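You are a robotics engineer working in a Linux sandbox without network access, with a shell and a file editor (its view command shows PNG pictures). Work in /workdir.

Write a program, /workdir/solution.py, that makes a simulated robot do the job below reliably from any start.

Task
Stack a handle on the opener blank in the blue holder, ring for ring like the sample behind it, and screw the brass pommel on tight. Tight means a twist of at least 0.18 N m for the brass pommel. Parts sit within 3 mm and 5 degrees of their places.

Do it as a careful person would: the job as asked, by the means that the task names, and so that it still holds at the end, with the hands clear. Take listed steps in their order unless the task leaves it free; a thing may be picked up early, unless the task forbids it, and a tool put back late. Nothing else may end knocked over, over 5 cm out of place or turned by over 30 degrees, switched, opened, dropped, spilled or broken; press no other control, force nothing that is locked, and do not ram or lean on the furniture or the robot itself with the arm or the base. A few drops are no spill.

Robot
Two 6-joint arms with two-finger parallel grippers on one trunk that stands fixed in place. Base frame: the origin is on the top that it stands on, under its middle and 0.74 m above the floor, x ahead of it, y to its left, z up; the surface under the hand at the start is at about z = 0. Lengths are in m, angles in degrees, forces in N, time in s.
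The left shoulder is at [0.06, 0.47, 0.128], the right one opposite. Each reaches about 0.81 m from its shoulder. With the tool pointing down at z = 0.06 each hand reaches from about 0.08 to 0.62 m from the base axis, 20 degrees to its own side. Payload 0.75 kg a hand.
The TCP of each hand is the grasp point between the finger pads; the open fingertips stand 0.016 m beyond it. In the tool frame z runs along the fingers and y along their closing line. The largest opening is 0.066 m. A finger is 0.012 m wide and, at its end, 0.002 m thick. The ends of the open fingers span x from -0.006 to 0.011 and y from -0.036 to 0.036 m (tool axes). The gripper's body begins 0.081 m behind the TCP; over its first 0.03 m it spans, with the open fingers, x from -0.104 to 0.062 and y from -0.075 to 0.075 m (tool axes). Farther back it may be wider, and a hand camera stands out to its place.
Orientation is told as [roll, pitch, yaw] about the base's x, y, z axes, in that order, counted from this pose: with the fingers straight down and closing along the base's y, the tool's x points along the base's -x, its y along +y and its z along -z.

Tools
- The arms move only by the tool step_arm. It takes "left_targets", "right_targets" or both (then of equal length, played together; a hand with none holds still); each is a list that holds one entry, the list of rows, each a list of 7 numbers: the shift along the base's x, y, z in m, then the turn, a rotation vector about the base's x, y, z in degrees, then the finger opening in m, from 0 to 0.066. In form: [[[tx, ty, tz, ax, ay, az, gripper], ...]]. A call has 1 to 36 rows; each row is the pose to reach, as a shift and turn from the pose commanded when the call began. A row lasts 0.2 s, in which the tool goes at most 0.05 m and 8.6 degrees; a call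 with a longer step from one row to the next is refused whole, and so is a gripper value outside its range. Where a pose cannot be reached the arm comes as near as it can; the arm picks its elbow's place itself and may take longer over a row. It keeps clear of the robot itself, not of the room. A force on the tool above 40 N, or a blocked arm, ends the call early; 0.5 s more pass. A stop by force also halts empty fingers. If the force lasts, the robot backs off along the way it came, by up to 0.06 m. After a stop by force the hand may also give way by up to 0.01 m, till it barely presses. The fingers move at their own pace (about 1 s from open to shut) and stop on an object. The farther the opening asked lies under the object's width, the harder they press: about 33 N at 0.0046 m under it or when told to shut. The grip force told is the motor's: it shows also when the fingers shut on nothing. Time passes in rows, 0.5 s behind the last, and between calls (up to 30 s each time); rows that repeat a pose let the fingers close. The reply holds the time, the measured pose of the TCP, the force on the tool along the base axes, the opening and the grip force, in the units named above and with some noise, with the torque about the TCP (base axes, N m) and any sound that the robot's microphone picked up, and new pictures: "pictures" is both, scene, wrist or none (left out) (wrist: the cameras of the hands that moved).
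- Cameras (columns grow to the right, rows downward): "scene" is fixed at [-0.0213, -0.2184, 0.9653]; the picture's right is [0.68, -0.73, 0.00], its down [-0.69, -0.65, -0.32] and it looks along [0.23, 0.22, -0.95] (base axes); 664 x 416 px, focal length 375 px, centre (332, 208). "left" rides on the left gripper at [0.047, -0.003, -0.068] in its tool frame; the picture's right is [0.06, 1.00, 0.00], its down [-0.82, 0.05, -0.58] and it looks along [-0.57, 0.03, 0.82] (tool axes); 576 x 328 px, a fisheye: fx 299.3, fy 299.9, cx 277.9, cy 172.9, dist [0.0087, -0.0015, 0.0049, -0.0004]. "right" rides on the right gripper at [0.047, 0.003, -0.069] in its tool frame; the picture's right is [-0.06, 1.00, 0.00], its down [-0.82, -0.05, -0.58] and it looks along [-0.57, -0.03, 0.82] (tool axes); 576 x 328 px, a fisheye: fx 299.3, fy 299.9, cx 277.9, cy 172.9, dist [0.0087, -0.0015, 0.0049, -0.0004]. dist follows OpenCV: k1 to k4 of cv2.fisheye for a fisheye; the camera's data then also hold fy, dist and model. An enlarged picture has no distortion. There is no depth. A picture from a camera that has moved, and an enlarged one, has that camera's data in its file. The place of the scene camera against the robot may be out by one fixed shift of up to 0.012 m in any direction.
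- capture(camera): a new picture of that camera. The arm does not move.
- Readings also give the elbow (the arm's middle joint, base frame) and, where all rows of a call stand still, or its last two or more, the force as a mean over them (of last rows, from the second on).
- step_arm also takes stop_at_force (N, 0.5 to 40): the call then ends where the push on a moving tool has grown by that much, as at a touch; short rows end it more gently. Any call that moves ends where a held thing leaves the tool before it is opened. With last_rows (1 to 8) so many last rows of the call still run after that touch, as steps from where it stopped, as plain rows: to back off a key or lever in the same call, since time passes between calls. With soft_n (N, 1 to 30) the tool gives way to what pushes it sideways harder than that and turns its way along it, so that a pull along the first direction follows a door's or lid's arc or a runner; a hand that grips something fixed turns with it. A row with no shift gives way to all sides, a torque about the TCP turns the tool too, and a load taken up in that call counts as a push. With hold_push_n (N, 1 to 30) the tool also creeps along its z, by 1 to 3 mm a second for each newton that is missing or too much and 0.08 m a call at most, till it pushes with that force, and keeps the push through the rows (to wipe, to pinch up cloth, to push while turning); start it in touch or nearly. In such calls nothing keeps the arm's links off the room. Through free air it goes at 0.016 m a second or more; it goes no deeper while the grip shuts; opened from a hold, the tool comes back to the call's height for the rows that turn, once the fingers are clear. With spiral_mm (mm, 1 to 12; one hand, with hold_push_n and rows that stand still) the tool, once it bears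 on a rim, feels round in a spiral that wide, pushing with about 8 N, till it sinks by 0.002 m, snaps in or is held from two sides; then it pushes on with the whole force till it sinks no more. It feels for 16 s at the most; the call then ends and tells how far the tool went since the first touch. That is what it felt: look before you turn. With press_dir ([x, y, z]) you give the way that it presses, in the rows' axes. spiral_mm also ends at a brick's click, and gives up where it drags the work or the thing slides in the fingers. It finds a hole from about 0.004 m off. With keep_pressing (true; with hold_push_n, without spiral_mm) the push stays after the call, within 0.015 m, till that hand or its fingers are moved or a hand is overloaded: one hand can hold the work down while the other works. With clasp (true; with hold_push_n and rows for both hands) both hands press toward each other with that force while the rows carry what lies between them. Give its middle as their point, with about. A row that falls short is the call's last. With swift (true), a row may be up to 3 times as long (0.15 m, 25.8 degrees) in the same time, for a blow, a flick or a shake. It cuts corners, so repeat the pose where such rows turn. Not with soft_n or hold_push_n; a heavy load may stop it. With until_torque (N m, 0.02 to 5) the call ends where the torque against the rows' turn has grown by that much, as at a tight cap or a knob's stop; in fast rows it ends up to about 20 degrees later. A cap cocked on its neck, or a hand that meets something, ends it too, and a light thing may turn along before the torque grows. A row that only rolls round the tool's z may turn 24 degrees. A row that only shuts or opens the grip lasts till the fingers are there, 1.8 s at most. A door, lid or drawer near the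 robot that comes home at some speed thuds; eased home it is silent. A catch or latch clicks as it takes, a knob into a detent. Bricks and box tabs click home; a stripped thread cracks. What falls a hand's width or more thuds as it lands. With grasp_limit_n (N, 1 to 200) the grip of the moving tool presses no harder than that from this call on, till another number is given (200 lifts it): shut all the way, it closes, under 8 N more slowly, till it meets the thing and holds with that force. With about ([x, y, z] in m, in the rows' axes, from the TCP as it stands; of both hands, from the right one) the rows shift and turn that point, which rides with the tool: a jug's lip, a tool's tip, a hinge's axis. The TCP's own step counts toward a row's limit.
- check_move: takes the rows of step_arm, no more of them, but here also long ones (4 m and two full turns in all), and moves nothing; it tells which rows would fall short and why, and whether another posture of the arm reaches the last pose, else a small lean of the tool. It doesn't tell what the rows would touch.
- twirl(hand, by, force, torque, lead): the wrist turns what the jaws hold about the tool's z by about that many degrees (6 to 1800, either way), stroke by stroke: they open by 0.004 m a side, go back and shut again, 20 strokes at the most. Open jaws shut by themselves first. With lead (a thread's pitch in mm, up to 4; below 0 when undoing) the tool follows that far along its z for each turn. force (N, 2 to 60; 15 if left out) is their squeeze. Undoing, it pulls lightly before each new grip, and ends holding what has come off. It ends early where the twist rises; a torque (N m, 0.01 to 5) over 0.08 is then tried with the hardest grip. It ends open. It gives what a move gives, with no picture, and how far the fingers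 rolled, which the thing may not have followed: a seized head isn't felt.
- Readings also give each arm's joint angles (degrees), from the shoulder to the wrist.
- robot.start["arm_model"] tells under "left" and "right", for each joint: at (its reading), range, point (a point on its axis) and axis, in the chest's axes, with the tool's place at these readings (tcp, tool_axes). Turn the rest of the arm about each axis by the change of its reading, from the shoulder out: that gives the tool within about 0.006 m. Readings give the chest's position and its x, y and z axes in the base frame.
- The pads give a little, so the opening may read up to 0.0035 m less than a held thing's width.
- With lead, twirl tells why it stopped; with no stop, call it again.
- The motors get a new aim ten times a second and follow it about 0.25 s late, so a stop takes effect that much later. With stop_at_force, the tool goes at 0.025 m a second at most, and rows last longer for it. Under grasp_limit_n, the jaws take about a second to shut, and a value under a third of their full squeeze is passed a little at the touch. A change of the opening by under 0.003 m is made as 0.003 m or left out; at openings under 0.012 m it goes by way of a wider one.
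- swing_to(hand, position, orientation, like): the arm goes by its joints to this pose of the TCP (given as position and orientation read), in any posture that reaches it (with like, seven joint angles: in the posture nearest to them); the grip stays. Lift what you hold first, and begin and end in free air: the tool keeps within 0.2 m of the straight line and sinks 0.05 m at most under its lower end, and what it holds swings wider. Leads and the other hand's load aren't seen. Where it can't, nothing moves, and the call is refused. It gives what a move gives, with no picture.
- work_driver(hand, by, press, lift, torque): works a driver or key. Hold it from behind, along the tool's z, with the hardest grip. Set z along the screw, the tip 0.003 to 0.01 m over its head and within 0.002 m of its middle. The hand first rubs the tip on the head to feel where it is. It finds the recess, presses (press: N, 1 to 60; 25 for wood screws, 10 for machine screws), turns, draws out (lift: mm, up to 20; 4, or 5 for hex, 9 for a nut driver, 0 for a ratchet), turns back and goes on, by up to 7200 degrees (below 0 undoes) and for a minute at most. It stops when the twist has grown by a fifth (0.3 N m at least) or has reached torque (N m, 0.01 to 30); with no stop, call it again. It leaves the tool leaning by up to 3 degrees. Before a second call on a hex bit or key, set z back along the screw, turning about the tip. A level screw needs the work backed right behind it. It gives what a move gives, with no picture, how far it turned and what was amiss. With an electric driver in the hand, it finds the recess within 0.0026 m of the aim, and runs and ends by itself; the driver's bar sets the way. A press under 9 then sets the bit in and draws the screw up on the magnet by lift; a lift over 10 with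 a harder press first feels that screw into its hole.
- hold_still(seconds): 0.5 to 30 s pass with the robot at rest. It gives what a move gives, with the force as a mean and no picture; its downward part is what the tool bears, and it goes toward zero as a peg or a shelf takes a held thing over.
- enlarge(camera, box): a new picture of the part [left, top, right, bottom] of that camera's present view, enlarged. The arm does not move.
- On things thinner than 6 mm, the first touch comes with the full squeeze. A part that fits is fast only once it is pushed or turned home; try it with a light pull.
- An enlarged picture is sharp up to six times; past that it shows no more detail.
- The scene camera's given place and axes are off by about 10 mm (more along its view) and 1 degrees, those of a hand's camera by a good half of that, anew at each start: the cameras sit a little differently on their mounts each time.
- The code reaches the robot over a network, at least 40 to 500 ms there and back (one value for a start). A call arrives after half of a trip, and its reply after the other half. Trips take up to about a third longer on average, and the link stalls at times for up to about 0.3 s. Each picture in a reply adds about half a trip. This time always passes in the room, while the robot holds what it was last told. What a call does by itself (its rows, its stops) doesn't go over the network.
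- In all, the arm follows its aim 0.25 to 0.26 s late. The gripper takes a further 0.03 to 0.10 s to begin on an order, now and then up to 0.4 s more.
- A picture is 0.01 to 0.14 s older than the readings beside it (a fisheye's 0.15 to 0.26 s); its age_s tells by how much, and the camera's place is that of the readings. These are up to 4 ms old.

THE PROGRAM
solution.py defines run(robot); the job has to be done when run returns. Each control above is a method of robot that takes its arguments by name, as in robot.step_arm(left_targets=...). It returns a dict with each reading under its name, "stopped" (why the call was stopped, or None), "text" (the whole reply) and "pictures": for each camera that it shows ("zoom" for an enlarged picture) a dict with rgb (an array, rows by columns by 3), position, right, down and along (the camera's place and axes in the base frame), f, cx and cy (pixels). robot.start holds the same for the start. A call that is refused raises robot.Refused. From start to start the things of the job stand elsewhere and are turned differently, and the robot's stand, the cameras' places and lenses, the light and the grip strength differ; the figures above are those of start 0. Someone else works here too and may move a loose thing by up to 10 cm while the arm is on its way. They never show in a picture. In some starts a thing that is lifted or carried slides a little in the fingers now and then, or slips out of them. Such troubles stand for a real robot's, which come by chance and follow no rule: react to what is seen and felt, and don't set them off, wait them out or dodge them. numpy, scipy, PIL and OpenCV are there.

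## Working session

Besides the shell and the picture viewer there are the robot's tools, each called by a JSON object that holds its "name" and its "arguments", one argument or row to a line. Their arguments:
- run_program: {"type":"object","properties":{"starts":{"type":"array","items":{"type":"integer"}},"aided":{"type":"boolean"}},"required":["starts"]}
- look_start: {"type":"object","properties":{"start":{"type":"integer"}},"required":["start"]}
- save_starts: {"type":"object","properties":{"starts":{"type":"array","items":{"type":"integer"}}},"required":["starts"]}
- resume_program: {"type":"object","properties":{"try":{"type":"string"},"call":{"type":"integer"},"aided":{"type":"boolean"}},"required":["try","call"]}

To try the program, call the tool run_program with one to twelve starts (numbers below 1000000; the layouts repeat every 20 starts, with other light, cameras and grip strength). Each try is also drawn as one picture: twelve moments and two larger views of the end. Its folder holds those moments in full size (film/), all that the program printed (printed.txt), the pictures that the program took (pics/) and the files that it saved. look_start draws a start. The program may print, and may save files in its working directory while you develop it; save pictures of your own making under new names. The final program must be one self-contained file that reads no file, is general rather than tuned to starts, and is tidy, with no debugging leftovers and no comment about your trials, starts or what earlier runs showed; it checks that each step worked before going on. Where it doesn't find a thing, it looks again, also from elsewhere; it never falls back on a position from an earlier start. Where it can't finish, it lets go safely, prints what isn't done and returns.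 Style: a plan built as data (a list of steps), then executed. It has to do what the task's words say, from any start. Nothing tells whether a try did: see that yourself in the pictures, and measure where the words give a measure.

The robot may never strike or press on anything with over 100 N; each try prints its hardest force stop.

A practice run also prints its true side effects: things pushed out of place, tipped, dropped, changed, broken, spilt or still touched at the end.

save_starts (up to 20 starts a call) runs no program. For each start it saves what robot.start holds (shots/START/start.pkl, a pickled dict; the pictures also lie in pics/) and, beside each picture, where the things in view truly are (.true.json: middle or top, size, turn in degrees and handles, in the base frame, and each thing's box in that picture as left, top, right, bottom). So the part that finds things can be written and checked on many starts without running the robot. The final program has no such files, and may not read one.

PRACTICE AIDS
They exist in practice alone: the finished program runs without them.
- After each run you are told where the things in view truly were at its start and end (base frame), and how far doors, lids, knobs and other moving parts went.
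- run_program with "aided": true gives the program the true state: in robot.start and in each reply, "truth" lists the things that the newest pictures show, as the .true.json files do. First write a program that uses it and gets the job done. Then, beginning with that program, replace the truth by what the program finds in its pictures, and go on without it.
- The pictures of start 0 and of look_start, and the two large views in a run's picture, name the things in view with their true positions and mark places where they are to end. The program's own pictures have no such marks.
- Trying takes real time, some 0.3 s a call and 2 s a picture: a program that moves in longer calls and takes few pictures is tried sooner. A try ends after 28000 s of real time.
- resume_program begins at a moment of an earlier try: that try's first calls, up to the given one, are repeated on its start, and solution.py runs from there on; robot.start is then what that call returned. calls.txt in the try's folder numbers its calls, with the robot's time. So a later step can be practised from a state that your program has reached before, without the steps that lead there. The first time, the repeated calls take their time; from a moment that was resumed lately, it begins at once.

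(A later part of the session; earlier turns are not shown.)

```bash
cd /workdir; cat src/p8*.py
```

```text
# ---------------------------------------------------------------- looking round

@dataclass
class Sighting:
    """A fixture's pose in a hand camera's frame, with the weight of its six coordinates."""
    arm: Arm
    q: np.ndarray
    fixture: Fixture
    relative: tuple
    weight: np.ndarray


class Survey:
    """Moves the arms clear of what is known, looks, and keeps the bench and the arms' errors up to date."""

    def __init__(self, robot):
        self.robot = robot
        self.arms = [Arm(robot, side) for side in ("left", "right")]
        self.bench = Bench([arm.told.shoulder for arm in self.arms])
        self.scene_level = table_level(View(robot.start["pictures"]["scene"]))
        self.sightings = []
        self.last_seen = {}
        self.vain_searches = 0
        self.errors = np.zeros((2, len(Arm.ERROR_SPREAD)))

    def ways(self, arm, goal):
        """Rows of joint angles that lead to a goal: the short ways first, then those that swerve to the front."""
        heights = (0, 0.08, 0.14, 0.2, 0.255, 0.29) if self.sightings else (0.3,)
        ends = [np.unique([arm.lifted(q, height) for height in heights], axis=0) for q in (arm.q, goal)]
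        for swerve in (0, 0.25, 0.5):
            ways = []
            for first, last in product(*ends):
                middle = (first + last) / 2
                middle[0] -= swerve * np.sign(middle[0])
                bends = [arm.q, first, middle, last, goal]
                ways.append(arm.paced(np.vstack([np.linspace(a, b, 20) for a, b in zip(bends, bends[1:])]), 0.04))
            yield from sorted(ways, key=len)

    def travel(self, arm, goal, opening=None, hold=1):
        """Take an arm to these joint angles by the shortest way that clears everything."""
        for other in self.arms:
            if other is not arm and goal is not arm.home:
                self.park(other)
        arm.opening = arm.opening if opening is None else opening
        obstacles, gap = self.bench.obstacles(), max(arm.gap, arm.opening)
        best = None
        for way in self.ways(arm, goal):
            fine = np.vstack([arm.q, *(np.linspace(a, b, 4)[1:] for a, b in zip([arm.q, *way], way))])
            room = clearance(arm.body(fine, gap, arm.load), obstacles)
            gone = np.r_[0, np.cumsum(np.linalg.norm(np.diff(arm.linkage.forward(fine)[0], axis=0), axis=1))]
            wanted = np.minimum(room[0] + 0.15 * gone, room[-1] + 0.15 * (gone[-1] - gone)).clip(max=0.025)
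            lack = (wanted - room).max()
            if best is None or lack < best[0]:
                best = lack, way
            if lack < 0.002:
                break
        if best[0] > 0.015:
            raise Setback(f"the {arm.side} arm has no free way")
        arm.play(best[1], hold)
        if np.abs(arm.q - goal).max() > np.radians(12):
            raise Setback(f"the {arm.side} arm fell short of its goal")

    def park(self, arm):
        if not arm.parked:
            self.travel(arm, arm.home, hold=0)

    def viewpoint(self, arm, point, distance, yaws, tilts=(0, -10, 10, 20, 30)):
        """Joint angles that show a point above the open fingertips, or None."""
        obstacles = self.bench.obstacles()
        sight = arm.mount[0] + distance * arm.mount[1] @ unit(np.array([0, -0.17, 1]))
        for yaw, tilt in product(yaws, tilts):
            axes = attitude(yaw, tilt)
            q = arm.linkage.inverse((point - axes @ sight, axes))
            if arm.can_take(q) and clearance(arm.body(q, WIDE_OPEN), obstacles)[0] > 0.035:
                return q
        return None

    def nearest_arms(self, point):
        return sorted(self.arms, key=lambda arm: norm(point - arm.told.shoulder))

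    def overlook(self, arm, point, distance=0.38, turned=0, half_width=160):
        """A wide picture of a point from above, or None where the arm can't show it."""
        yaws = arm.bearing(point) + turned + np.array([0, 20, -20, 45, -45])
        q = self.viewpoint(arm, point, distance, yaws)
        if q is None:
            return None
        self.travel(arm, q, WIDE_OPEN, hold=2)
        return arm.look(point, half_width)

    def overlook_with_any(self, point, *way):
        """The nearest arm that can show a point from above and its picture, or None twice."""
        views = ((arm, self.overlook(arm, point, *way)) for arm in self.nearest_arms(point))
        return next((pair for pair in views if pair[1] is not None), (None, None))

    def scene(self):
        for arm in self.arms:
            self.park(arm)
        return View(self.robot.capture(camera="scene")["pictures"]["scene"])

    def sight(self, arm, view, fixture, near):
        """Find a fixture in a hand's picture, and from it the arm's errors and the picture's pose; or None."""
        poses = find_fixture(view, arm.level, fixture, near=near)
        if not poses:
            return None
        sight = unit(poses[0][0] - view.pose[0])
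        starts = [view.align(fixture.outline, nudged(poses[0], np.r_[depth * sight, 0, 0, yaw]), 0.012)
                  for depth, yaw in product((-0.016, -0.008, 0, 0.008, 0.016), (-0.05, 0, 0.05))]
        fit = best_of(view.fit(fixture.outline, pose, [0.01] * 3 + [0.04] * 3)
                      for pose, _ in sorted(starts, key=lambda start: -start[1])[:3])
        if fit.support < 0.35 or fit.seen < 0.5:
            return None
        lever = np.eye(6)
        lever[:3, 3:] = np.cross(np.eye(3), fit.pose[0] - view.pose[0]).T
        spread = (np.linalg.inv(0.1 * fit.information + np.eye(6))
                  + lever @ np.diag(np.square([0.0007] * 3 + [0.002] * 3)) @ lever.T)
        if fixture is not HOLDER:
            spread += np.diag([1, 1, 0, 0, 0, 1])
        relative = compose(invert(view.pose), fit.pose)
        self.sightings.append(Sighting(arm, arm.q, fixture, relative, np.linalg.cholesky(np.linalg.inv(spread)).T))
        self.calibrate()
        position, axes = compose(arm.camera, relative)
        pose = standing(*position[:2], np.radians(heading(axes[:, 0])))
        view.pose = compose(pose, invert(relative))
        return pose

    def calibrate(self):
        """Choose the arms' errors so that all fixtures stand level on the table and the holder in one place."""
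        def residuals(flat):
            errors = flat.reshape(self.errors.shape)
            models = {arm: arm.with_errors(own * Arm.ERROR_SPREAD) for arm, own in zip(self.arms, errors)}
            poses = [compose(compose(models[s.arm][0].forward(s.q), models[s.arm][1]), s.relative)
                     for s in self.sightings]
            holders = [pose for pose, s in zip(poses, self.sightings) if s.fixture is HOLDER]
            rows = [flat]
            for pose, s in zip(poses, self.sightings):
                same = holders if s.fixture is HOLDER else [pose]
                x, y, _ = np.mean([other[0] for other in same], axis=0)
                facing = sum(other[1][:, 0] * np.sign(other[1][:, 0] @ pose[1][:, 0]) for other in same)
                rows.append(s.weight @ difference(pose, standing(x, y, np.radians(heading(facing)))))
            return np.concatenate(rows)

        solution = least_squares(residuals, self.errors.ravel(), loss="soft_l1", f_scale=2.5, max_nfev=8, ftol=1e-3)
        self.errors = solution.x.reshape(self.errors.shape)
        for arm, own in zip(self.arms, self.errors):
            arm.linkage, arm.mount = arm.with_errors(own * Arm.ERROR_SPREAD)

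    def sweep(self, first):
        """Wide pictures from either hand: of these points, then of the whole table."""
        others = [np.array([x, y, 0]) for x, y in product((0.25, 0.42, 0.1), (0, 0.22, -0.22))]
        views = (self.overlook_with_any(point, 0.42) for point in [*first, *others])
        return ((arm, view) for arm, view in views if view is not None)

    def seat_cameras(self):
        for arm in self.arms:
            if not arm.seat_camera(View(self.robot.start["pictures"][arm.side])):
                inward = arm.home + [0.4 * np.sign(-arm.told.shoulder[1]), 0, 0, 0, 0, 0]
                self.travel(arm, arm.lifted(inward, 0.3), WIDE_OPEN, hold=2)
                if not arm.seat_camera(View(self.robot.capture(camera=arm.side)["pictures"][arm.side])):
                    raise Setback(f"the {arm.side} camera doesn't show its fingers")
            arm.anchor()

    def find_fixtures(self):
        """Place the boards, the holder and the sample roughly."""
        bench, samples = self.bench, []

        def search(view, level):
            for pose in find_fixture(view, level, BOARD, 2):
                if len(bench.boards) < 2 and all(norm(pose[0] - board[0]) > 0.15 for board in bench.boards):
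                    bench.boards.append(pose)
            bench.holder = bench.holder or next(iter(find_fixture(view, level, HOLDER)), None)
            if bench.sample is None:
                samples.extend(find_fixture(view, level, SAMPLE, 3))
                behind = (pose for pose in samples if bench.holder and place(invert(pose), bench.holder[0])[0] < -0.08)
                bench.sample = next(behind, None)
            return len(bench.boards) == 2 and bench.holder is not None and bench.sample is not None

        if search(self.scene(), self.scene_level):
            return
        between = [np.mean([board[0] for board in bench.boards], axis=0)] if bench.boards else []
        if not any(search(view, arm.level) for arm, view in self.sweep(between)):
            raise Setback("the boards, the holder and the sample aren't all to be seen")

    def note_parts(self, arm, view, point):
        """Bring the list of the parts that lie level up to date with a hand's picture; return it laid out flat."""
        bench, within = self.bench, 0.2
        bench.cover(view)
        earlier, overhead = list(bench.parts), Overhead(view, arm.level, np.r_[point[:2], 0.021], within)
        for spot in overhead.spot_parts():
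            part = identify(view, arm.level, spot, bench)
            if part is not None:
                part.pose = on_sight(view, part.pose[0], bench.resting_height(part.kind, part.pose[0])), part.pose[1]
                bench.note(part)
        for part in [part for part in earlier if part in bench.parts]:
            round_it = view.project(part.pose[0] + lattice((-0.018, 0.018), (-0.018, 0.018), [0]))
            if view.shows(round_it).all() and np.abs(part.pose[0] - point)[:2].max() < within - 0.015:
                bench.parts.remove(part)
        return overhead

    def look_round(self, point, distance, turned, kind):
        """Look anew at what is round a point; return the spots that have a kind's colour."""
        bench = self.bench
        arm, view = self.overlook_with_any(point, distance, turned)
        if view is None:
            return []
        for index, board in enumerate(bench.boards):
            if norm(board[0] - point) < 0.12:
                bench.boards[index] = self.sight(arm, view, BOARD, board) or board
        spots = [on_sight(view, spot, 0.01 + BOARD_TOP * bench.on_board(spot))
                 for spot in self.note_parts(arm, view, point).spot_colour(kind)]
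        return [spot for spot in spots if norm(spot - point) < 0.17 and not (kind == SLEEVE and bench.on_board(spot))]

    def look_closer(self, spot, kind):
        """See whether a part of this kind lies at a spot, whichever way up, and if so note it."""
        arm, view = self.overlook_with_any(spot, 0.17, 0, 80)
        if view is not None:
            self.bench.cover(view)
            part = find_stray(view, arm.level, kind, spot)
            if part is not None and part.doubt[kind] < 12:
                self.bench.parts = [other for other in self.bench.parts if norm(other.pose[0] - part.pose[0]) > 0.01]
                self.bench.parts.append(part)

    def search(self, kind, thorough):
        """Look for one more part of a kind: round where one last was and, if thorough, all over the table."""
        bench = self.bench
        centre = self.last_seen.pop(kind, bench.holder[0]) * [1, 1, 0]
        looks = [(centre, 0.3, -30), (centre, 0.4, 40), (centre, 0.4, -80)]
        if thorough:
            places = [*(board[0] for board in bench.boards), *lattice((0.08, 0.26, 0.44), (-0.3, -0.1, 0.1, 0.3), [0])]
            looks += [(point, 0.38, 0) for point in sorted(places, key=lambda point: norm(point - centre))]
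        known = [part.pose[0] for part in bench.parts_of(kind)]
        checked = [] if self.vain_searches else [part.pose[0] for part in bench.parts]

        def among(point, points, within):
            return any(norm((point - other)[:2]) < within for other in points)

        def found():
            for part in bench.parts_of(kind):
                part.strayed = not among(part.pose[0], known, 0.022)
            return any(part.strayed for part in bench.parts_of(kind))

        for look in looks:
            for spot in [spot for spot in self.look_round(*look, kind) if not among(spot, checked, 0.014)][:3]:
                if not found():
                    checked.append(spot)
                    self.look_closer(spot, kind)
            if found():
                return

    def survey_board(self, index, arm, distance, turned):
        board = self.bench.boards[index]
        view = self.overlook(arm, board[0], distance, turned)
        pose = view and self.sight(arm, view, BOARD, board)
        if pose is None:
            return False
        self.bench.boards[index], arm.level = pose, table_level(view)
        self.note_parts(arm, view, pose[0])
        return True

    def survey_holder(self, arm, turned):
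        bench = self.bench
        view = self.overlook(arm, bench.holder[0], 0.38, turned, 70)
        pose = view and self.sight(arm, view, HOLDER, bench.holder)
        if pose is None:
            return False
        bench.holder = pose
        return True

    def survey_with(self, side):
        """Show an arm its board from two sides, and the holder."""
        arm = next(arm for arm in self.arms if arm.side == side)
        index = int(np.argmin([norm(board[0] - arm.told.shoulder) for board in self.bench.boards]))
        for look, ways in ((lambda way: self.survey_board(index, arm, *way), [(0.38, -35), (0.42, 0), (0.38, 60)]),
                           (lambda way: self.survey_holder(arm, way), [0, 50, -50]),
                           (lambda way: self.survey_board(index, arm, *way), [(0.29, 35), (0.35, 35), (0.38, -60)])):
            if not any(map(look, ways)):
                raise Setback(f"the {side} hand's camera doesn't find its board or the holder")

    def face(self, foot, yaw_for, distance=0.26):
        """An arm and its picture of the upright handle at this place, or None twice."""
        middle = foot + 0.125 * UP
        for arm in self.nearest_arms(middle):
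            q = self.viewpoint(arm, middle, distance, yaw_for(arm) + np.array([0, 15, -15, 30, -30]), (30, 20, 10))
            if q is not None:
                self.travel(arm, q, WIDE_OPEN, hold=2)
                return arm, arm.look(middle, 145)
        return None, None
```

```bash
cd /workdir; cat src/p9*.py
```

```text
# ---------------------------------------------------------------- taking parts up

RING_TILTS = (20, 26, 32, 38, 45, 54, 63)
ANY_TILTS = (0, -20, -40, -55, *RING_TILTS, 130, -130)
RING_TURNS = (0, 15, -15, 30, -30, 50, -50, 90, -90)
POMMEL_TURNS = (145, 130, 115, 90, 60, 30, 0, -45, -90)
BACK_OFF = 0.035
# Leaning farther than this, the gripper's body would reach the table before the fingers.
MOST_LEAN = np.radians(39)


@dataclass
class Grasp:
    cost: float
    arm: Arm
    part: Part
    pose: tuple
    opening: float
    tilts: tuple

    @property
    def hover(self):
        return shifted(self.pose, -BACK_OFF * self.pose[1][:, 2])


@lru_cache
def holds(kind, tilt):
    """Ways to have a part between the pads with the tool tilted against its axis: cost, and its middle."""
    half = HEIGHT[kind] / 2
    flank = np.linspace(-half, 0.001 if kind == POMMEL else half, 21)
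    ways = []
    for across, deep in product((0.004, 0.007) if tilt else (0.0015,), np.arange(0.003, 0.0225, 0.001)):
        x, z = across - flank * np.sin(np.radians(tilt)), deep - flank * np.cos(np.radians(tilt))
        low, high, _ = finger_section(FINGERTIP - z)
        touch = ((z < FINGERTIP) & (x > low) & (x < high)).mean() * np.ptp(flank)
        overhang = (FINGERTIP - deep) * np.cos(np.radians(tilt)) - half
        if touch > 0.0028 and overhang < (0.006 if tilt else -0.002):
            cost = (2 * (1 - touch / np.ptp(flank)) + 60 * max(0, overhang - 0.002)
                    + 0.3 * (across > 0.005) + max(0, abs(tilt) - RING_TILTS[0]) / 12)
            ways.append((cost, np.array([across, 0, deep])))
    return ways


def upright(load, yaw):
    """The tool's attitude, at this heading, that stands a held part upright."""
    axes = attitude(yaw, 0)
    return swing(axes @ load.axis, UP) @ axes


def underside(load):
    return load.pose[0] - load.axis * HEIGHT[load.kind] / 2


def is_square(load):
    """Whether a held part can be turned on the rod, if it has to be, by rolling the tool."""
    return load.kind != POMMEL or degrees_between(load.axis, -UP) < 4


def carrying(load, axes, point):
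    """The tool's pose that has the middle of the held part's underside at this point."""
    return point - axes @ underside(load), axes


def resting(load, yaw):
    """The tool's pose that has the held part touch the table at the origin, as nearly upright as can be."""
    lean = turn_of(swing(attitude(yaw, 0) @ load.axis, UP))
    axes = turn(unit(lean) * min(norm(lean), MOST_LEAN)) @ attitude(yaw, 0)
    return Part(load.kind, (ORIGIN[0], axes @ load.pose[1])).half_height * UP - axes @ load.pose[0], axes


class Hands(Survey):
    """Takes parts up and sets them down."""

    def __init__(self, robot):
        super().__init__(robot)
        self.failed_grasps = []
        self.misses = 0

    def failed_attitudes(self, part):
        return [grasp.pose[1] for grasp in self.failed_grasps if norm(grasp.part.pose[0] - part.pose[0]) < 0.02]

    def rod_end(self, arm):
        """Where the rod's end is by this arm's reckoning."""
        return self.bench.tip if arm.rod_drift is None else self.bench.tip + arm.rod_drift

    def rod_approach(self, arm, load, elbows=(50, 38, 24)):
        """The heading at which an arm best brings a load to the rod, and where it hovers to see both; or None."""
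        obstacles, tip = self.bench.obstacles(), self.rod_end(arm)
        turns = POMMEL_TURNS if load.kind == POMMEL else RING_TURNS
        turns = turns[self.misses % 3:] + turns[:self.misses % 3]
        above, margin = (0.027, 0.028) if arm.rod_drift is None else (0.017, 0.023)
        for elbow, turned in product(np.radians(elbows), turns):
            yaw = arm.bearing(tip) + turned
            axes = upright(load, yaw)
            eye = axes @ (arm.mount[0] - underside(load))
            aside = max(0, margin - above * (norm(eye[:2]) - RADIUS) / max(eye[2], 0.01))
            hover = carrying(load, axes, tip + above * UP - aside * unit(eye * [1, 1, 0]))
            q = np.array([arm.linkage.inverse(pose) for pose in (hover, carrying(load, axes, tip + 0.004 * UP))])
            in_reach = arm.can_take(q).all() and q[:, 2].min() > elbow
            if in_reach and clearance(arm.body(q[0], 0.03), obstacles)[0] > 0.008:
                return yaw, hover
        return None

    def rod_tilts(self, kind):
        """For each arm, the tilts of the tool with which it can bring such a part to the rod, with reach to spare."""
        for elbow in (52, 42, 30, 24):
            tilts = {arm: [tilt for tilt in ((0,) if kind == POMMEL else RING_TILTS) if self.rod_approach(
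                arm, Part(kind, (np.array([0.002, 0, 0.01]), attitude(0, tilt).T)), [elbow])] for arm in self.arms}
            if any(tilts.values()):
                return tilts
        raise Setback(f"neither hand can bring a {kind} to the rod")

    def best_grasp(self, arm, part, tilts):
        """The cheapest grasp of a part that the arm can take without touching anything else, or None."""
        centre = part.pose[0]
        first_yaw = arm.bearing(centre) if part.level else heading(part.axis)
        axes = [part.axis] if part.level or part.kind == POMMEL else [part.axis, -part.axis]
        options, failures = [], self.failed_attitudes(part)
        for axis, yaw, tilt in product(axes, first_yaw + np.arange(0, 360, 12), tilts):
            frame = swing(UP, axis) @ attitude(yaw, tilt)
            awkward = abs((heading(-frame[:, 0]) - arm.bearing(centre) + 180) % 360 - 180) / 100
            awkward += 1.5 * sum(np.sum(frame * failed) > 2.8 for failed in failures)
            if frame[2, 2] < -0.5:
                options += [(cost + awkward + dearer, centre - frame @ middle, frame, opening)
                            for cost, middle in holds(part.kind, tilt)
                            for dearer, opening in ((0, 0.042), (0.4, 0.034))]
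        options.sort(key=lambda option: option[0])
        obstacles, best = self.bench.obstacles(without=part), None
        for first in range(0, len(options), 120):
            if best is not None and best.cost < options[first][0] + 0.1:
                break
            costs, positions, frames, openings = map(np.array, zip(*options[first:first + 120]))
            q, q_mid, q_hover = (arm.linkage.inverse((positions - back * frames[..., 2], frames))
                                 for back in (0, 0.012, BACK_OFF))
            for opening in np.unique(openings):
                rows = np.flatnonzero((openings == opening) & arm.can_take(q) & arm.can_take(q_hover))
                if len(rows):
                    room = np.min([clearance(arm.body(at[rows], gap), obstacles) - spare for at, gap, spare in (
                        (q, opening, 0), (q, 2 * RADIUS, 0), (q_mid, opening, 0), (q_hover, opening, 0.004))], axis=0)
                    total = np.where(room > 0, costs[rows] + 500 * np.maximum(0, 0.0033 - room), np.inf)
                    k = rows[total.argmin()]
                    if total.min() < (np.inf if best is None else best.cost):
                        best = Grasp(total.min(), arm, part, (positions[k], frames[k]), opening, tilts)
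        return best

    def choose(self, parts, tilts):
        """The best grasp of any of these parts, with the tilts that each arm may use; or None."""
        best = None
        for arm, part in sorted(product(filter(tilts.get, self.arms), parts), key=lambda pair: self.detour(*pair)):
            if best is None or self.detour(arm, part) + 0.5 < best[0]:
                grasp = self.best_grasp(arm, part, tilts[arm])
                if grasp is not None and (best is None or grasp.cost + self.detour(arm, part) < best[0]):
                    best = grasp.cost + self.detour(arm, part), grasp

    def detour(self, arm, part):
        """What speaks against this arm's taking this part, other than the grasp itself."""
        far = max(0, norm(part.pose[0] - arm.told.shoulder) - 0.4)
        return 10 * far + 0.5 * arm.parked + 0.1 * max(0, part.doubt[part.kind]) + len(self.failed_attitudes(part))

    def next_grasp(self, kind, rod_tilts):
        """A grasp that suits the rod, or else any. A stray part comes first, as it may lie on another."""
        if kind in self.last_seen or not self.bench.parts_of(kind):
            self.search(kind, thorough=not self.bench.parts_of(kind))
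        parts = self.bench.parts_of(kind)
        for among in ([part for part in parts if part.strayed and len(self.failed_attitudes(part)) < 3], parts):
            grasp = (self.choose([part for part in among if part.level or kind != POMMEL], rod_tilts)
                     or self.choose(among, dict.fromkeys(self.arms, ANY_TILTS)))
            if grasp is not None:
                self.vain_searches = 0
                return grasp
        self.bench.parts = [part for part in self.bench.parts if part.kind != kind]
        self.vain_searches += 1
        raise (Setback if self.vain_searches < 5 else Impasse)(f"no {kind} is found within reach")

    def recognise(self, arm, view, part):
        """A part as it lies in a close picture, or one of its kind close by; or None, noting what is there instead."""
        kind, centre, others = part.kind, part.pose[0], []
        spots = Overhead(view, arm.level, np.r_[centre[:2], part.top], 0.05).spot_parts() if part.level else []
        for spot in sorted(spots, key=lambda spot: norm(spot - centre))[:3]:
            other = identify(view, arm.level, spot, self.bench)
            if other is not None and other.kind == kind:
                pose = confirm_level(view, other)
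                if pose is None:
                    return find_any_way_up(view, arm.level, kind, other.pose[0], 0.016)
                return replace(other, pose=pose)
            if other is not None and norm(other.pose[0] - centre) < 0.02:
                others.append(other)
        found = find_stray(view, arm.level, kind, centre, centre)
        for other in others:
            same_place = found is not None and norm(other.pose[0] - found.pose[0]) < 0.012
            if same_place and other.doubt[other.kind] < found.doubt[kind] - 3:
                found = None
            if found is None or not same_place:
                self.bench.note(other)
        return found

    def inspect(self, arm, part):
        """Look at a part from close by; return it as it lies, and learn how far the arm is out there."""
        bench, kind = self.bench, part.kind
        view = arm.look(part.pose[0], 105)
        bench.cover(view, place(invert(view.pose), part.pose[0])[2] - RADIUS)
        bench.parts.remove(part)
        found = self.recognise(arm, view, part)
        if found is None:
            self.last_seen[kind] = part.pose[0]
            raise Setback(f"the {kind} isn't where it was")
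        if not found.level:
            lowest = found.half_height + arm.drift[2]
            found.pose = on_sight(view, found.pose[0], max(found.pose[0][2], lowest)), found.pose[1]
        drift = found.pose[0] - part.pose[0]
        if not (found.level and part.level and norm(drift) < 0.017):
            rise = found.pose[0][2] - bench.resting_height(kind, found.pose[0])
            drift = rise * UP if found.level and abs(rise) < 0.005 else arm.drift * UP
        found.pose, found.strayed, arm.drift = shifted(found.pose, -drift), part.strayed, drift
        bench.parts = [other for other in bench.parts
                       if other.kind != kind or norm(other.pose[0] - found.pose[0]) > 0.015]
        bench.parts.append(found)
        return found

    def hover(self, grasp):
        """Bring the hand over a part, and return the grasp that suits it as it is seen to lie from there."""
        arm, part = grasp.arm, grasp.part
        for _ in range(4):
            self.travel(arm, arm.linkage.inverse(grasp.hover), grasp.opening)
            part = self.inspect(arm, part)
            grasp = self.best_grasp(arm, part, grasp.tilts)
            if grasp is None:
                raise Setback(f"the {part.kind} can't be reached as it lies")
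            grasp.pose = shifted(grasp.pose, arm.drift)
            change = difference(grasp.hover, arm.tool)
            if norm(change[:3]) < 0.016 and norm(change[3:]) < np.radians(15):
                return grasp
        raise Setback(f"the {part.kind} doesn't keep its place")

    def pick(self, planned):
        """Take a part up, after a close look at it."""
        self.failed_grasps.append(planned)
        self.failed_grasps[-1] = grasp = self.hover(planned)
        arm, part = grasp.arm, grasp.part
        seen = shifted(part.pose, arm.drift)
        middle, near = place(invert(grasp.pose), seen[0]), shifted(grasp.pose, 0.002 * UP)
        arm.opening, self.last_seen[part.kind] = grasp.opening, part.pose[0]
        self.bench.parts.remove(part)
        try:
            arm.slide(shifted(grasp.pose, -0.018 * grasp.pose[1][:, 2]), near, step=0.009)
            if not arm.settle(near, middle, 0.0015, 0.0012):
                raise Setback(f"the fingers didn't get down to the {part.kind}")
            arm.steer(grasp.pose, middle)
            arm.jaws(0)
            if not 0.021 < arm.gap < 0.028:
                raise Setback(f"the fingers didn't close on the {part.kind}")
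        except Setback:
            arm.jaws(grasp.opening)
            arm.slide(grasp.hover)
            raise
        position, axes = compose(invert(arm.tool), seen)
        axis = axes[:, 2] * (1 if part.kind == POMMEL else -np.sign(axes[2, 2]))
        arm.load = Part(part.kind, (position * [1, 0, 1], swing(UP, unit(axis * [1, 0, 1]))), part.doubt)
        arm.slide(shifted(arm.tool, 0.03 * UP), step=0.01)
        del self.last_seen[part.kind], self.failed_grasps[-1]

    def free_place(self, arm, takers):
        """The tool's pose that rests the held part on a free piece of table within these arms' reach."""
        obstacles, load = self.bench.obstacles(), arm.load
        points = self.bench.holder[0] + lattice(np.arange(-0.26, 0.27, 0.02), np.arange(-0.3, 0.31, 0.02), [0])
        room = clearance((points[:, None] + 0.002 * UP, np.zeros(1)), obstacles[1:])
        reaches = [np.linalg.norm(points - one.told.shoulder, axis=1) for one in (arm, *takers)]
        away = np.linalg.norm((points - arm.tool[0])[:, :2], axis=1)
        costs = outside(np.array(reaches), 0.3, 0.42).max(0) + 0.05 * away - 3 * room.clip(max=0.06)
        for point, turned in product(points[np.argsort(costs)[:30]], (0, 40, -40)):
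            pose = shifted(resting(load, arm.bearing(point) + turned), point)
            q = np.array([arm.linkage.inverse(shifted(pose, height * UP)) for height in (0.005, 0.03)])
            if arm.can_take(q).all() and clearance(arm.body(q, 0.042), obstacles[1:]).min() > 0.012:
                return pose
        raise Setback(f"there is no free place for the {load.kind}")

    def set_down(self, arm, takers=()):
        """Put the held part on the table, as nearly upright as the hand can."""
        pose, load = self.free_place(arm, takers), arm.load
        overhang = max(0, -place(pose, finger_points(arm.gap, 1))[:, 2].min())
        touch = shifted(pose, (overhang + arm.drift[2]) * UP)
        self.travel(arm, arm.linkage.inverse(shifted(touch, 0.03 * UP)))
        with suppress(Halt):
            arm.slide(shifted(touch, 0.006 * UP), step=0.008)
            arm.slide(shifted(touch, -0.002 * UP), step=0.003)
        x, y, _ = place(arm.tool, load.pose[0])
        axes = pose[1] @ load.pose[1]
        lies = standing(x, y, z=HEIGHT[load.kind] / 2) if axes[2, 2] > 0.7 else (np.array([x, y, RADIUS]), axes)
        self.bench.parts.append(Part(load.kind, lies, load.doubt, strayed=True))
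        arm.load = None
        arm.jaws(0.042)
        arm.slide(shifted(arm.tool, -BACK_OFF * arm.tool[1][:, 2]))

    def fetch(self, kind):
        """Return an arm that holds such a part in a way that it can be put on the rod."""
        for arm in self.arms:
            if arm.load is not None:
                if arm.load.kind == kind and self.fit_for_rod(arm):
                    return arm
                self.set_down(arm)
        tilts = self.rod_tilts(kind)
        taker = next(filter(tilts.get, self.nearest_arms(self.bench.tip)))
        for _ in range(3):
            grasp = self.next_grasp(kind, tilts)
            self.pick(grasp)
            if grasp.tilts is not ANY_TILTS:
                return grasp.arm
            self.set_down(grasp.arm, [taker])
        raise Setback(f"the {kind} can't be taken for the rod")

    def fit_for_rod(self, arm):
        return is_square(arm.load) and self.misses % 4 != 3 and self.rod_approach(arm, arm.load) is not None
```

```bash
cd /workdir; cat src/pa*.py
```

```text
# ---------------------------------------------------------------- building the handle

# Twists in N m; the doubt covers the friction and the noise in the wrist's reading.
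SEATING_TWIST, TIGHT, TWIST_DOUBT, SPARE_TWIST, AMPLE_TWIST = 0.1, 0.18, 0.06, 0.02, 0.28
PITCH, MOST_TURNS = 0.001, 6
FIRM_GAP, AJAR = 0.0235, 0.04
POMMEL_IN_HAND = np.array([0.0018, 0, 0.0098])


class Job(Hands):
    """The steps of the job."""

    def __init__(self, robot):
        super().__init__(robot)
        self.pattern = ()
        self.screwer = self.pommel = None
        self.seated = False
        self.loose_places, self.twists = [], []

    def read_sample(self):
        """Place the sample from afar, then read its rings from different sides until two readings agree."""
        bench, readings = self.bench, []
        for distance, turned in ((0.36, 0), *((0.26, turned) for turned in (0, 25, -25, 45, -45))):
            arm, view = self.face(bench.sample[0], lambda arm: heading(bench.sample[1][:, 0]) + turned, distance)
            pose = view and self.sight(arm, view, SAMPLE, bench.sample)
            if pose is not None:
                bench.sample = pose
                kinds = read_handle(view, pose, bench.stock)
                if kinds and kinds in readings:
                    self.pattern = kinds
                    return
                readings.append(kinds)
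        raise Setback("the sample can't be read")

    def measure_load(self, arm, view, trusted=False):
        """Find how the part now lies in the fingers; a trusted pose yields only to one that fits far better."""
        outline, expected = part_outline(arm.load.kind), compose(arm.tool, arm.load.pose)
        edges, best = edges_of(arm.load.kind, view), None
        for pitch, depth in product((0, 0.2, -0.2, 0.45, -0.45), (0, 0.004, -0.004)):
            start = nudged(expected, np.r_[depth * unit(expected[0] - view.pose[0]), pitch * arm.tool[1][:, 1]])
            fit = edges.fit(outline, edges.align(outline, start, 0.008)[0], [0.003] * 3 + [0.1] * 3)
            if best is None or fit.support > best.support + 0.02:
                best = fit
            if best.support > 0.7:
                break
        if best.support < 0.45:
            raise Setback(f"the {arm.load.kind} doesn't show in the fingers")
        if arm.load.kind == POMMEL:
            square = best.pose[0], arm.tool[1] @ TOOL_DOWN
            fit = best_of(edges.fits_near(outline, square, [0.003] * 3 + [0.001] * 3, 0.003, (0.002, -0.002)))
            if fit.support > best.support - 0.07 or degrees_between(best.pose[1][:, 2], square[1][:, 2]) < 7:
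                best = fit
        if trusted:
            known = edges.fit(outline, expected, [0.0002] * 3 + [0.005] * 3)
            best = known if known.support > best.support - 0.2 else best
        arm.load = replace(arm.load, pose=compose(invert(arm.tool), best.pose))
        view.cover(place(best.pose, outline(place(invert(best.pose), view.pose[0]))[0]), 2)

    def measure_tip(self, arm, view):
        """Find the rod's end; the blank has some play in its holder."""
        outline, expected = tip_outline(ROD_TOP - self.bench.stack_top), (self.rod_end(arm), np.eye(3))

        def merit(fit):
            return fit.support * min(1, fit.seen + 0.55)

        fits = view.fits_near(outline, expected, UPRIGHT_SPREAD, 0.012, (0, 0.005, -0.005, 0.01, -0.01))
        likeliest = max(fits, key=merit).pose
        for rise in np.arange(-0.012, 0.021, 0.004):
            fits += view.fits_near(outline, shifted(likeliest, rise * UP), UPRIGHT_SPREAD, 0.002, [0])
        fit = max(fits, key=merit)
        arm.rod_drift = fit.pose[0] - self.bench.tip
        if fit.support < 0.72 or fit.seen < 0.9 or norm(arm.rod_drift) > 0.022:
            arm.rod_drift = None
            raise Setback("the rod's end doesn't show")

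    def line_up(self, arm):
        """Bring the held part just over the rod's end; return the tool's attitude there."""
        for look in range(3):
            approach = self.rod_approach(arm, arm.load)
            if approach is None:
                raise Setback(f"the {arm.load.kind} can't be brought to the rod as it is held")
            yaw, hover = approach
            change = difference(hover, arm.tool)
            if look and norm(change[:3]) < 0.016 and norm(change[3:]) < np.radians(10):
                break
            self.travel(arm, arm.linkage.inverse(hover), hold=2)
            view = arm.look((self.rod_end(arm) + place(arm.tool, arm.load.pose[0])) / 2, 100)
            self.measure_load(arm, view)
            self.measure_tip(arm, view)
        if not is_square(arm.load):
            raise Setback("the pommel has turned in the fingers")
        axes = upright(arm.load, yaw)
        near = carrying(arm.load, axes, self.rod_end(arm) + 0.0045 * UP)
        arm.slide(shifted(near, 0.005 * UP), near, step=0.007)
        if not arm.settle(near, underside(arm.load), 0.0007, 0.002):
            raise Setback(f"the {arm.load.kind} doesn't come to rest over the rod")
        return axes

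    def enter(self, arm, depth):
        """Put the held part's hole over the rod's end, this deep."""
        self.misses += 1
        axes, load, tip = self.line_up(arm), arm.load, self.rod_end(arm)
        entered = carrying(load, axes, tip - depth * UP)
        try:
            arm.slide(entered, step=0.004)
            if arm.miss(entered, underside(load))[2] > depth - 0.004:
                arm.steer(entered, underside(load))
            self.measure_load(arm, arm.look(place(arm.tool, load.pose[0]), 90), trusted=True)
            sunk = (tip - place(arm.tool, underside(arm.load)))[2]
            if sunk < 0.0025 or degrees_between(load.axis, arm.load.axis) > 9:
                raise Setback(f"the {load.kind} caught on the rod's end")
        except Setback:
            arm.slide(shifted(arm.tool, 0.025 * UP), step=0.008)
            raise
        self.misses = 0

    def lower(self, arm):
        """Guide the ring down the rod as far as the fingers may go, let it go and return a picture of the stack."""
        bench, load, axes = self.bench, arm.load, arm.tool[1]
        points = bench.holder[0] + np.arange(bench.stack_top + 0.002, ROD_TOP - 0.006, 0.001)[:, None] * UP
        q = arm.linkage.inverse((points - axes @ underside(load), np.tile(axes, (len(points), 1, 1))))
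        barred = ~arm.can_take(q) | (clearance(arm.body(q, 0.022), bench.obstacles()) < 0.002)
        arm.load = None
        if not barred[-1:].all():
            with suppress(Halt):
                lowest = points[np.flatnonzero(barred).max(initial=-1) + 1]
                arm.slide(carrying(load, axes, lowest + arm.rod_drift), step=0.011)
        arm.jaws(AJAR)
        view = arm.look(bench.holder[0] + arm.rod_drift + (bench.stack_top + HEIGHT[load.kind]) * UP, 90)
        arm.slide(shifted(arm.tool, 0.035 * unit(axes[:, 0] * [1, 1, 0]) + 0.012 * UP), step=0.02)
        return view

    def view_handle(self, turned):
        """A picture of the handle from the side, with its pose taken from the holder, and its light; or None twice."""
        holder = self.bench.holder
        arm, view = self.face(holder[0], lambda arm: arm.bearing(holder[0]) + turned)
        pose = view and self.sight(arm, view, HOLDER, holder)
        if pose is None:
            return None, None
        view.pose = shifted(view.pose, holder[0] - pose[0])
        return view, arm.level

    def has_landed(self, kind):
        """Whether a ring that left the fingers at the rod lies on the stack."""
        bench = self.bench
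        if kind not in self.last_seen or norm((self.last_seen[kind] - bench.tip)[:2]) > 0.04:
            return False
        views = (self.view_handle(turned) for turned in (0, 40, -40))
        return any(tops_stack(view, level, kind, bench) for view, level in views if view)

    def stack(self, kind):
        """Put a ring on the rod and see that it lies on the stack."""
        bench = self.bench
        if not self.has_landed(kind):
            arm = self.fetch(kind)
            self.enter(arm, 0.006)
            self.last_seen[kind] = bench.tip
            view = self.lower(arm)
            if not tops_stack(view, arm.level, kind, bench, arm.rod_drift):
                raise Setback(f"the {kind} doesn't show on the stack")
        del self.last_seen[kind]
        bench.stacked.append(kind)

    def roll_range(self, arm):
        """The last joint's angles between which the hand can turn on the spot."""
        angles = np.radians(np.arange(-165, 166, 15))
        q = np.c_[np.tile(arm.q[:5], (len(angles), 1)), angles]
        obstacles = self.bench.obstacles()
        room = clearance(arm.body(q, AJAR), obstacles[obstacles[:, -1] > 0.21])
        barred = angles[room < min(0.02, np.median(room))]
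        return barred[barred < arm.q[5]].max(initial=-np.pi) + 0.3, barred[barred > arm.q[5]].min(initial=np.pi) - 0.3

    def find_pommel(self, arm):
        """Find the pommel on the rod, between or below the open fingers; tell whether it is there."""
        outline, expected = part_outline(POMMEL), (self.pommel, np.eye(3))
        for attempt in range(2):
            if attempt:
                arm.slide(shifted(arm.tool, 0.008 * UP), step=0.004)
            view = arm.look(self.pommel, 90)
            fits = view.yellowness.fits_near(outline, expected, [0.005, 0.005, 0.002] + [0.001] * 3, 0.012,
                                             (0, 0.002, -0.002, 0.005, -0.005, 0.009, -0.009, 0.013, -0.013))
            fit = max(fits, key=lambda fit: fit.support - min(0.15, 30 * abs(fit.pose[0][2] - self.pommel[2])))
            if fit.support > 0.5 and has_face_of(view, arm.level, POMMEL, fit.pose):
                self.pommel = fit.pose[0]
                return True
        return False

    def grip_pommel(self, arm):
        """Centre the open hand on the pommel and grip."""
        axes = attitude(heading(-arm.tool[1][:, 0]), 0)
        arm.opening = AJAR
        if not arm.settle((self.pommel - axes @ POMMEL_IN_HAND, axes), POMMEL_IN_HAND, 0.0011, 0.0011):
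            raise Setback("the hand doesn't come to rest round the pommel")
        arm.jaws(0)
        if not FIRM_GAP < arm.gap < 0.028:
            self.wind_back(arm)
            raise Setback("the fingers didn't close on the pommel")

    def wind_back(self, arm):
        """Let the pommel go and turn the hand back, after a miss to other flutes; tell whether the pommel is there."""
        arm.jaws(AJAR)
        arm.roll(self.roll_range(arm)[0] + np.radians(10) * (self.misses % 3) - arm.q[5], 23)
        return self.find_pommel(arm)

    def stroke(self, arm):
        """Turn the gripped pommel as far as the wrist goes or till it seats; return by how many turns."""
        start = arm.q[5]
        try:
            arm.roll(np.clip(self.roll_range(arm)[1] - start, 0, np.radians(320)), 9, until_torque=SEATING_TWIST)
            self.seated = arm.gap < FIRM_GAP
        except Halt:
            self.seated = True
        turns = (arm.q[5] - start) / (2 * np.pi)
        self.pommel = self.pommel - PITCH * turns * UP
        return turns

    def return_to_pommel(self):
        """Whether the pommel that was let go at the rod is on it after all; if so, the open hand goes round it."""
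        arm = self.screwer
        approach = arm and self.rod_approach(arm, Part(POMMEL, (POMMEL_IN_HAND, TOOL_DOWN)))
        if not approach or any(one.load for one in self.arms):
            return False
        self.travel(arm, arm.linkage.inverse(shifted(approach[1], 0.008 * UP)), AJAR, hold=2)
        self.pommel, axes = self.rod_end(arm) + 0.003 * UP, arm.tool[1]
        if not self.find_pommel(arm):
            return False
        round_it = self.pommel - axes @ POMMEL_IN_HAND, axes
        arm.slide(shifted(round_it, 0.02 * UP), round_it, step=0.007)
        return self.wind_back(arm)

    def start_pommel(self):
        """Set the pommel on the rod, start it on its thread and see that it stays there."""
        if self.return_to_pommel():
            return
        arm = self.fetch(POMMEL)
        self.enter(arm, 0.007)
        self.pommel, self.last_seen[POMMEL] = place(arm.tool, arm.load.pose[0]), self.bench.tip
        self.screwer, arm.load = arm, None
        self.stroke(arm)
        if not self.wind_back(arm):
            self.withdraw(arm)
            raise Setback("the pommel doesn't show on the rod")

    def run_down(self):
        """Turn the pommel, stroke by stroke, till it seats."""
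        arm, turns = self.screwer, 0
        while not self.seated:
            if turns > MOST_TURNS:
                raise Setback("the pommel doesn't seat")
            self.loose_places.append(self.pommel)
            self.grip_pommel(arm)
            turns += max(0.15, self.stroke(arm))
            self.wind_back(arm)

    def tighten(self):
        """Turn the seated pommel on in small steps, till the twist is ample or the fingers begin to slip.

        The first grips are asked for some twist to spare.
        """
        self.run_down()
        arm, felt = self.screwer, [0.0]
        self.grip_pommel(arm)
        with suppress(Halt):
            while len(felt) < 15 and max(felt) - 0.05 < felt[-1] < AMPLE_TWIST and arm.gap > FIRM_GAP:
                before = arm.twist
                arm.roll(np.radians(3), 4)
                felt.append((before + arm.twist) / 2)
        self.twists.append(max(felt))
        if max(self.twists) < TIGHT + TWIST_DOUBT + SPARE_TWIST * (len(self.twists) < 3):
            self.seated, self.misses = max(felt) > SEATING_TWIST, self.misses + 1
            self.wind_back(arm)
            raise Setback(f"the twist rose to only {max(felt):.2f} N m")

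    def straighten(self):
        """See that the twist hasn't left the blank wedged aslant in its holder, or stand it up."""
        arm = self.screwer
        if not self.wind_back(arm):
            raise Setback("the pommel doesn't show on the rod")
        lean = (self.pommel - np.median(self.loose_places or [self.rod_end(arm)], axis=0)) * [1, 1, 0]
        if norm(lean) > 0.002:
            self.grip_pommel(arm)
            self.pommel = self.pommel - lean - 0.001 * UP
            arm.slide((self.pommel - arm.tool[1] @ POMMEL_IN_HAND, arm.tool[1]), step=0.002)
            raise Setback(f"the handle leant by {1000 * norm(lean):.0f} mm")
        self.withdraw(arm)

    def compare(self):
        """See from the side that the handle reads like the sample."""
        views, stock = (self.view_handle(turned)[0] for turned in (0, 40, -40)), [*self.bench.stock, POMMEL]
        if not any(read_handle(view, self.bench.holder, stock) == self.pattern for view in views if view):
            raise Setback("the handle doesn't look like the sample")

    def withdraw(self, arm):
        """Open a hand and lift it off whatever it was round."""
        arm.jaws(max(AJAR, arm.opening))
        arm.slide(shifted(arm.tool, 0.025 * UP))

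    def clear_hands(self):
        """Set down what the hands may still hold, and park them."""
        for arm in sorted(self.arms, key=lambda arm: arm.parked):
            if arm.load is not None:
                self.set_down(arm)
            elif arm is self.screwer and norm(arm.tool[0] - self.rod_end(arm)) < 0.03:
                self.withdraw(arm)
            self.park(arm)

    def recover(self):
        """Take stock after a setback."""
        for arm in self.arms:
            if arm.load is not None and arm.gap < 0.02:
                self.last_seen[arm.load.kind] = arm.tool[0]
                arm.load = None


# ---------------------------------------------------------------- the plan

@dataclass(frozen=True)
class Step:
    aim: str
    action: object
    arguments: tuple = ()
    attempts: int = 3


def looking_plan(job):
    return [
        Step("check the hand cameras", job.seat_cameras),
        Step("find the boards, the holder and the sample", job.find_fixtures),
        Step("look over the left board", job.survey_with, ("left",)),
        Step("look over the right board", job.survey_with, ("right",)),
        Step("read the sample", job.read_sample),
    ]


def building_plan(job):
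    rings = job.pattern[:-1]
    return [
        *(Step(f"stack ring {number} ({kind})", job.stack, (kind,), 20) for number, kind in enumerate(rings, 1)),
        Step("start the pommel on the rod", job.start_pommel, attempts=20),
        Step("screw the pommel down", job.run_down, attempts=5),
        Step("tighten the pommel", job.tighten, attempts=8),
        Step("leave the handle upright", job.straighten, attempts=4),
        Step("compare the handle with the sample", job.compare, attempts=2),
    ]


def attempt(job, step):
    """Try a step as often as it takes and may; tell whether it is done."""
    for _ in range(step.attempts):
        try:
            step.action(*step.arguments)
            return True
        except (Setback, job.robot.Refused, ValueError, cv2.error) as setback:
            print(f"{step.aim}: {setback}")
            job.recover()
            if isinstance(setback, Impasse):
                break
    return False


def execute(job, plan):
    """Do the steps in their order; return the aims of those left undone."""
    return [step.aim for step in dropwhile(lambda step: attempt(job, step), plan)]


def run(robot):
    job = Job(robot)
    undone = execute(job, looking_plan(job))
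    if undone:
        undone += ["stack the rings", "screw the pommel on"]
    else:
        undone = execute(job, building_plan(job))
    undone += execute(job, [Step("clear the hands", job.clear_hands)])
    if undone:
        print("Not done: " + "; ".join(undone))
    else:
        print(f"The handle is stacked and its pommel is tight; the wrist read {max(job.twists):.2f} N m.")
```

```bash
cd /workdir/dev; export OMP_NUM_THREADS=1; cat tr.py; cat ed.py; cat rp.py; head -c 3000 ../runs/034_start41/printed.txt; ps aux | grep python | head
```

```text
"""tr.py RUN from to : replay the run's own solution with a trace"""
from dv import *
import types,io,contextlib
def module(run,own=True):
    d=sorted(glob.glob(f'/workdir/runs/{run}*/log.pkl'),key=len)[0][:-8]
    src=open(d+'/solution.py').read() if own else ''.join(open(f).read() for f in sorted(glob.glob('/workdir/src/p*.py')))
    if 'import pickle as _pk' in src: src=src[:src.index('import pickle as _pk')]
    src=src.replace("    job = Job(robot)","    global job; job = Job(robot)")
    M=types.ModuleType('m'); sys.modules['m']=M; exec(compile(src,d+'/solution.py','exec'),M.__dict__); return M
def mm(v): return np.round(np.array(v)*1000,1)
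def wrap(o,n,after=None,before=None):
    f=getattr(o,n)
    def g(*a,**k):
        s=before and before(*a,**k)
        r=f(*a,**k)
        if after: after(r,s,*a,**k)
        return r
    setattr(o,n,g)
def trace(run,a=0,b=9999,own=True,level=2,hook=None):
    M=module(run,own); L=load(run); R=Replay(L[:b+1])
    def P(*x,**k):
        if R.i>=a: print(f'[{R.i} t{next(L[j][2]["t"] for j in range(min(R.i,len(L)-1),-1,-1) if "t" in L[j][2]):.0f}]',*x)
    M.print=lambda *x:P('!!',*x); M.P=P; M.R=R
    if level>1: wrap(M.Arm,'play',lambda r,s,arm,path,*x,**k:P(' play',arm.side[0],len(path),'err',mm(arm.tool[0]-arm.linkage.forward(path[-1])[0]),'dq',np.degrees(arm.q-path[-1]).round(2),'move',np.degrees(path[-1]-s).round(2)),lambda arm,*x,**k:arm.q)
    wrap(M.Arm,'settle',lambda r,s,arm,goal,pt,*x:P('settle',r,mm(arm.miss(goal,pt))))
    wrap(M.Job,'inspect',lambda r,s,J,arm,p:P('inspect',arm.side[0],r.kind,mm(r.pose[0]),'tilt %.0f'%degrees_between(r.axis,UP),'drift',mm(arm.drift)))
    wrap(M.Job,'pick',None,lambda J,g,*x:P('PICK',g.arm.side[0],g.part.kind,mm(g.part.pose[0]),'cost %.2f'%g.cost,'tilt %.0f'%degrees_between(-g.pose[1][:,2],UP),'mid',mm(place(invert(g.pose),g.part.pose[0])),'tilts',getattr(g,'tilts',x)))
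    wrap(M.Job,'measure_load',lambda r,s,J,arm,v,**k:P('load',mm(arm.load.pose[0]),arm.load.axis.round(2),'was',mm(s.pose[0]),s.axis.round(2)),lambda J,arm,v,**k:arm.load)
    wrap(M.Job,'measure_tip',lambda r,s,J,*x:P('tip',mm(J.rod_end(x[0]) if hasattr(J,'rod_end') else J.bench.tip)))
    wrap(M.Job,'set_down',None,lambda J,arm,*x:P('SET DOWN',arm.side))
    wrap(M.Job,'search',None,lambda J,*x,**k:P('SEARCH',x,k))
    if hasattr(M.Job,'look_closer'): wrap(M.Job,'look_closer',None,lambda J,*x,**k:P('CLOSER',mm(x[0]),x[1]))
    if hook: hook(M,P)
    try: M.run(R)
    except End as e: print('End',e)
    return M,L
if __name__=='__main__':
    A=sys.argv[2:]; trace(sys.argv[1],int(A[0]) if A else 0,int(A[1]) if A[1:] else 9999,level=int(A[2]) if A[2:] else 2)
def sub(f,a,b,n=1):
    f='/workdir/src/'+f if '/' not in f else f
    import glob
    f=glob.glob(f+'*')[0]
    s=open(f).read(); assert s.count(a)>=1,(f,a); assert n is None or s.count(a)==n,(f,a,s.count(a)); open(f,'w').write(s.replace(a,b))
def between(f,a,b,new):
    import glob
    f=glob.glob('/workdir/src/'+f+'*')[0]
    s=open(f).read(); i=s.index(a); j=s.index(b,i+1) if b else len(s); open(f,'w').write(s[:i]+new+s[j:])
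"""rp.py RUN: replay a run with the present src and compare the calls"""
from tr import *
run=sys.argv[1]; M=module(run,own=False); L=load(run)
class R(Replay):
    worst=0
    def __getattr__(s,n):
        g=Replay.__getattr__(s,n)
        def f(**k):
            r=g(**k); o=s.log[s.i][1]
            for key in k:
                if isinstance(k[key],list):
                    a,b=np.array(k[key],float),np.array(o.get(key,[]),float)
                    e=np.abs(a-b).max() if a.shape==b.shape else 99
                    if e>R.worst+1e-9 and e>1e-4: print('differs at',s.i,n,key,round(e,4)); R.worst=e
            return r
        return f
try: M.run(R(L))
except End as e: print('End',e)
stack ring 8 (maple sleeve): the maple sleeve isn't where it was
stack ring 8 (maple sleeve): the right arm has no free way
start the pommel on the rod: the right arm has no free way
start the pommel on the rod: the right arm has no free way
start the pommel on the rod: the right arm has no free way
start the pommel on the rod: the right arm has no free way
start the pommel on the rod: the right arm has no free way
start the pommel on the rod: the right arm has no free way
start the pommel on the rod: the right arm has no free way
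start the pommel on the rod: the right arm has no free way
start the pommel on the rod: the right arm has no free way
start the pommel on the rod: the right arm has no free way
start the pommel on the rod: the right arm has no free way
start the pommel on the rod: the right arm has no free way
start the pommel on the rod: the right arm has no free way
start the pommel on the rod: the right arm has no free way
start the pommel on the rod: the right arm has no free way
start the pommel on the rod: the right arm has no free way
start the pommel on the rod: the right arm has no free way
start the pommel on the rod: the right arm has no free way
start the pommel on the rod: the right arm has no free way
start the pommel on the rod: the right arm has no free way
clear the hands: the right arm has no free way
clear the hands: the right arm has no free way
clear the hands: the right arm has no free way
Not done: start the pommel on the rod; screw the pommel down; tighten the pommel; leave the handle upright; compare the handle with the sample; clear the hands
agent    10592  0.0  0.0   4320  2648 ?        S    15:00   0:00 grep python
```

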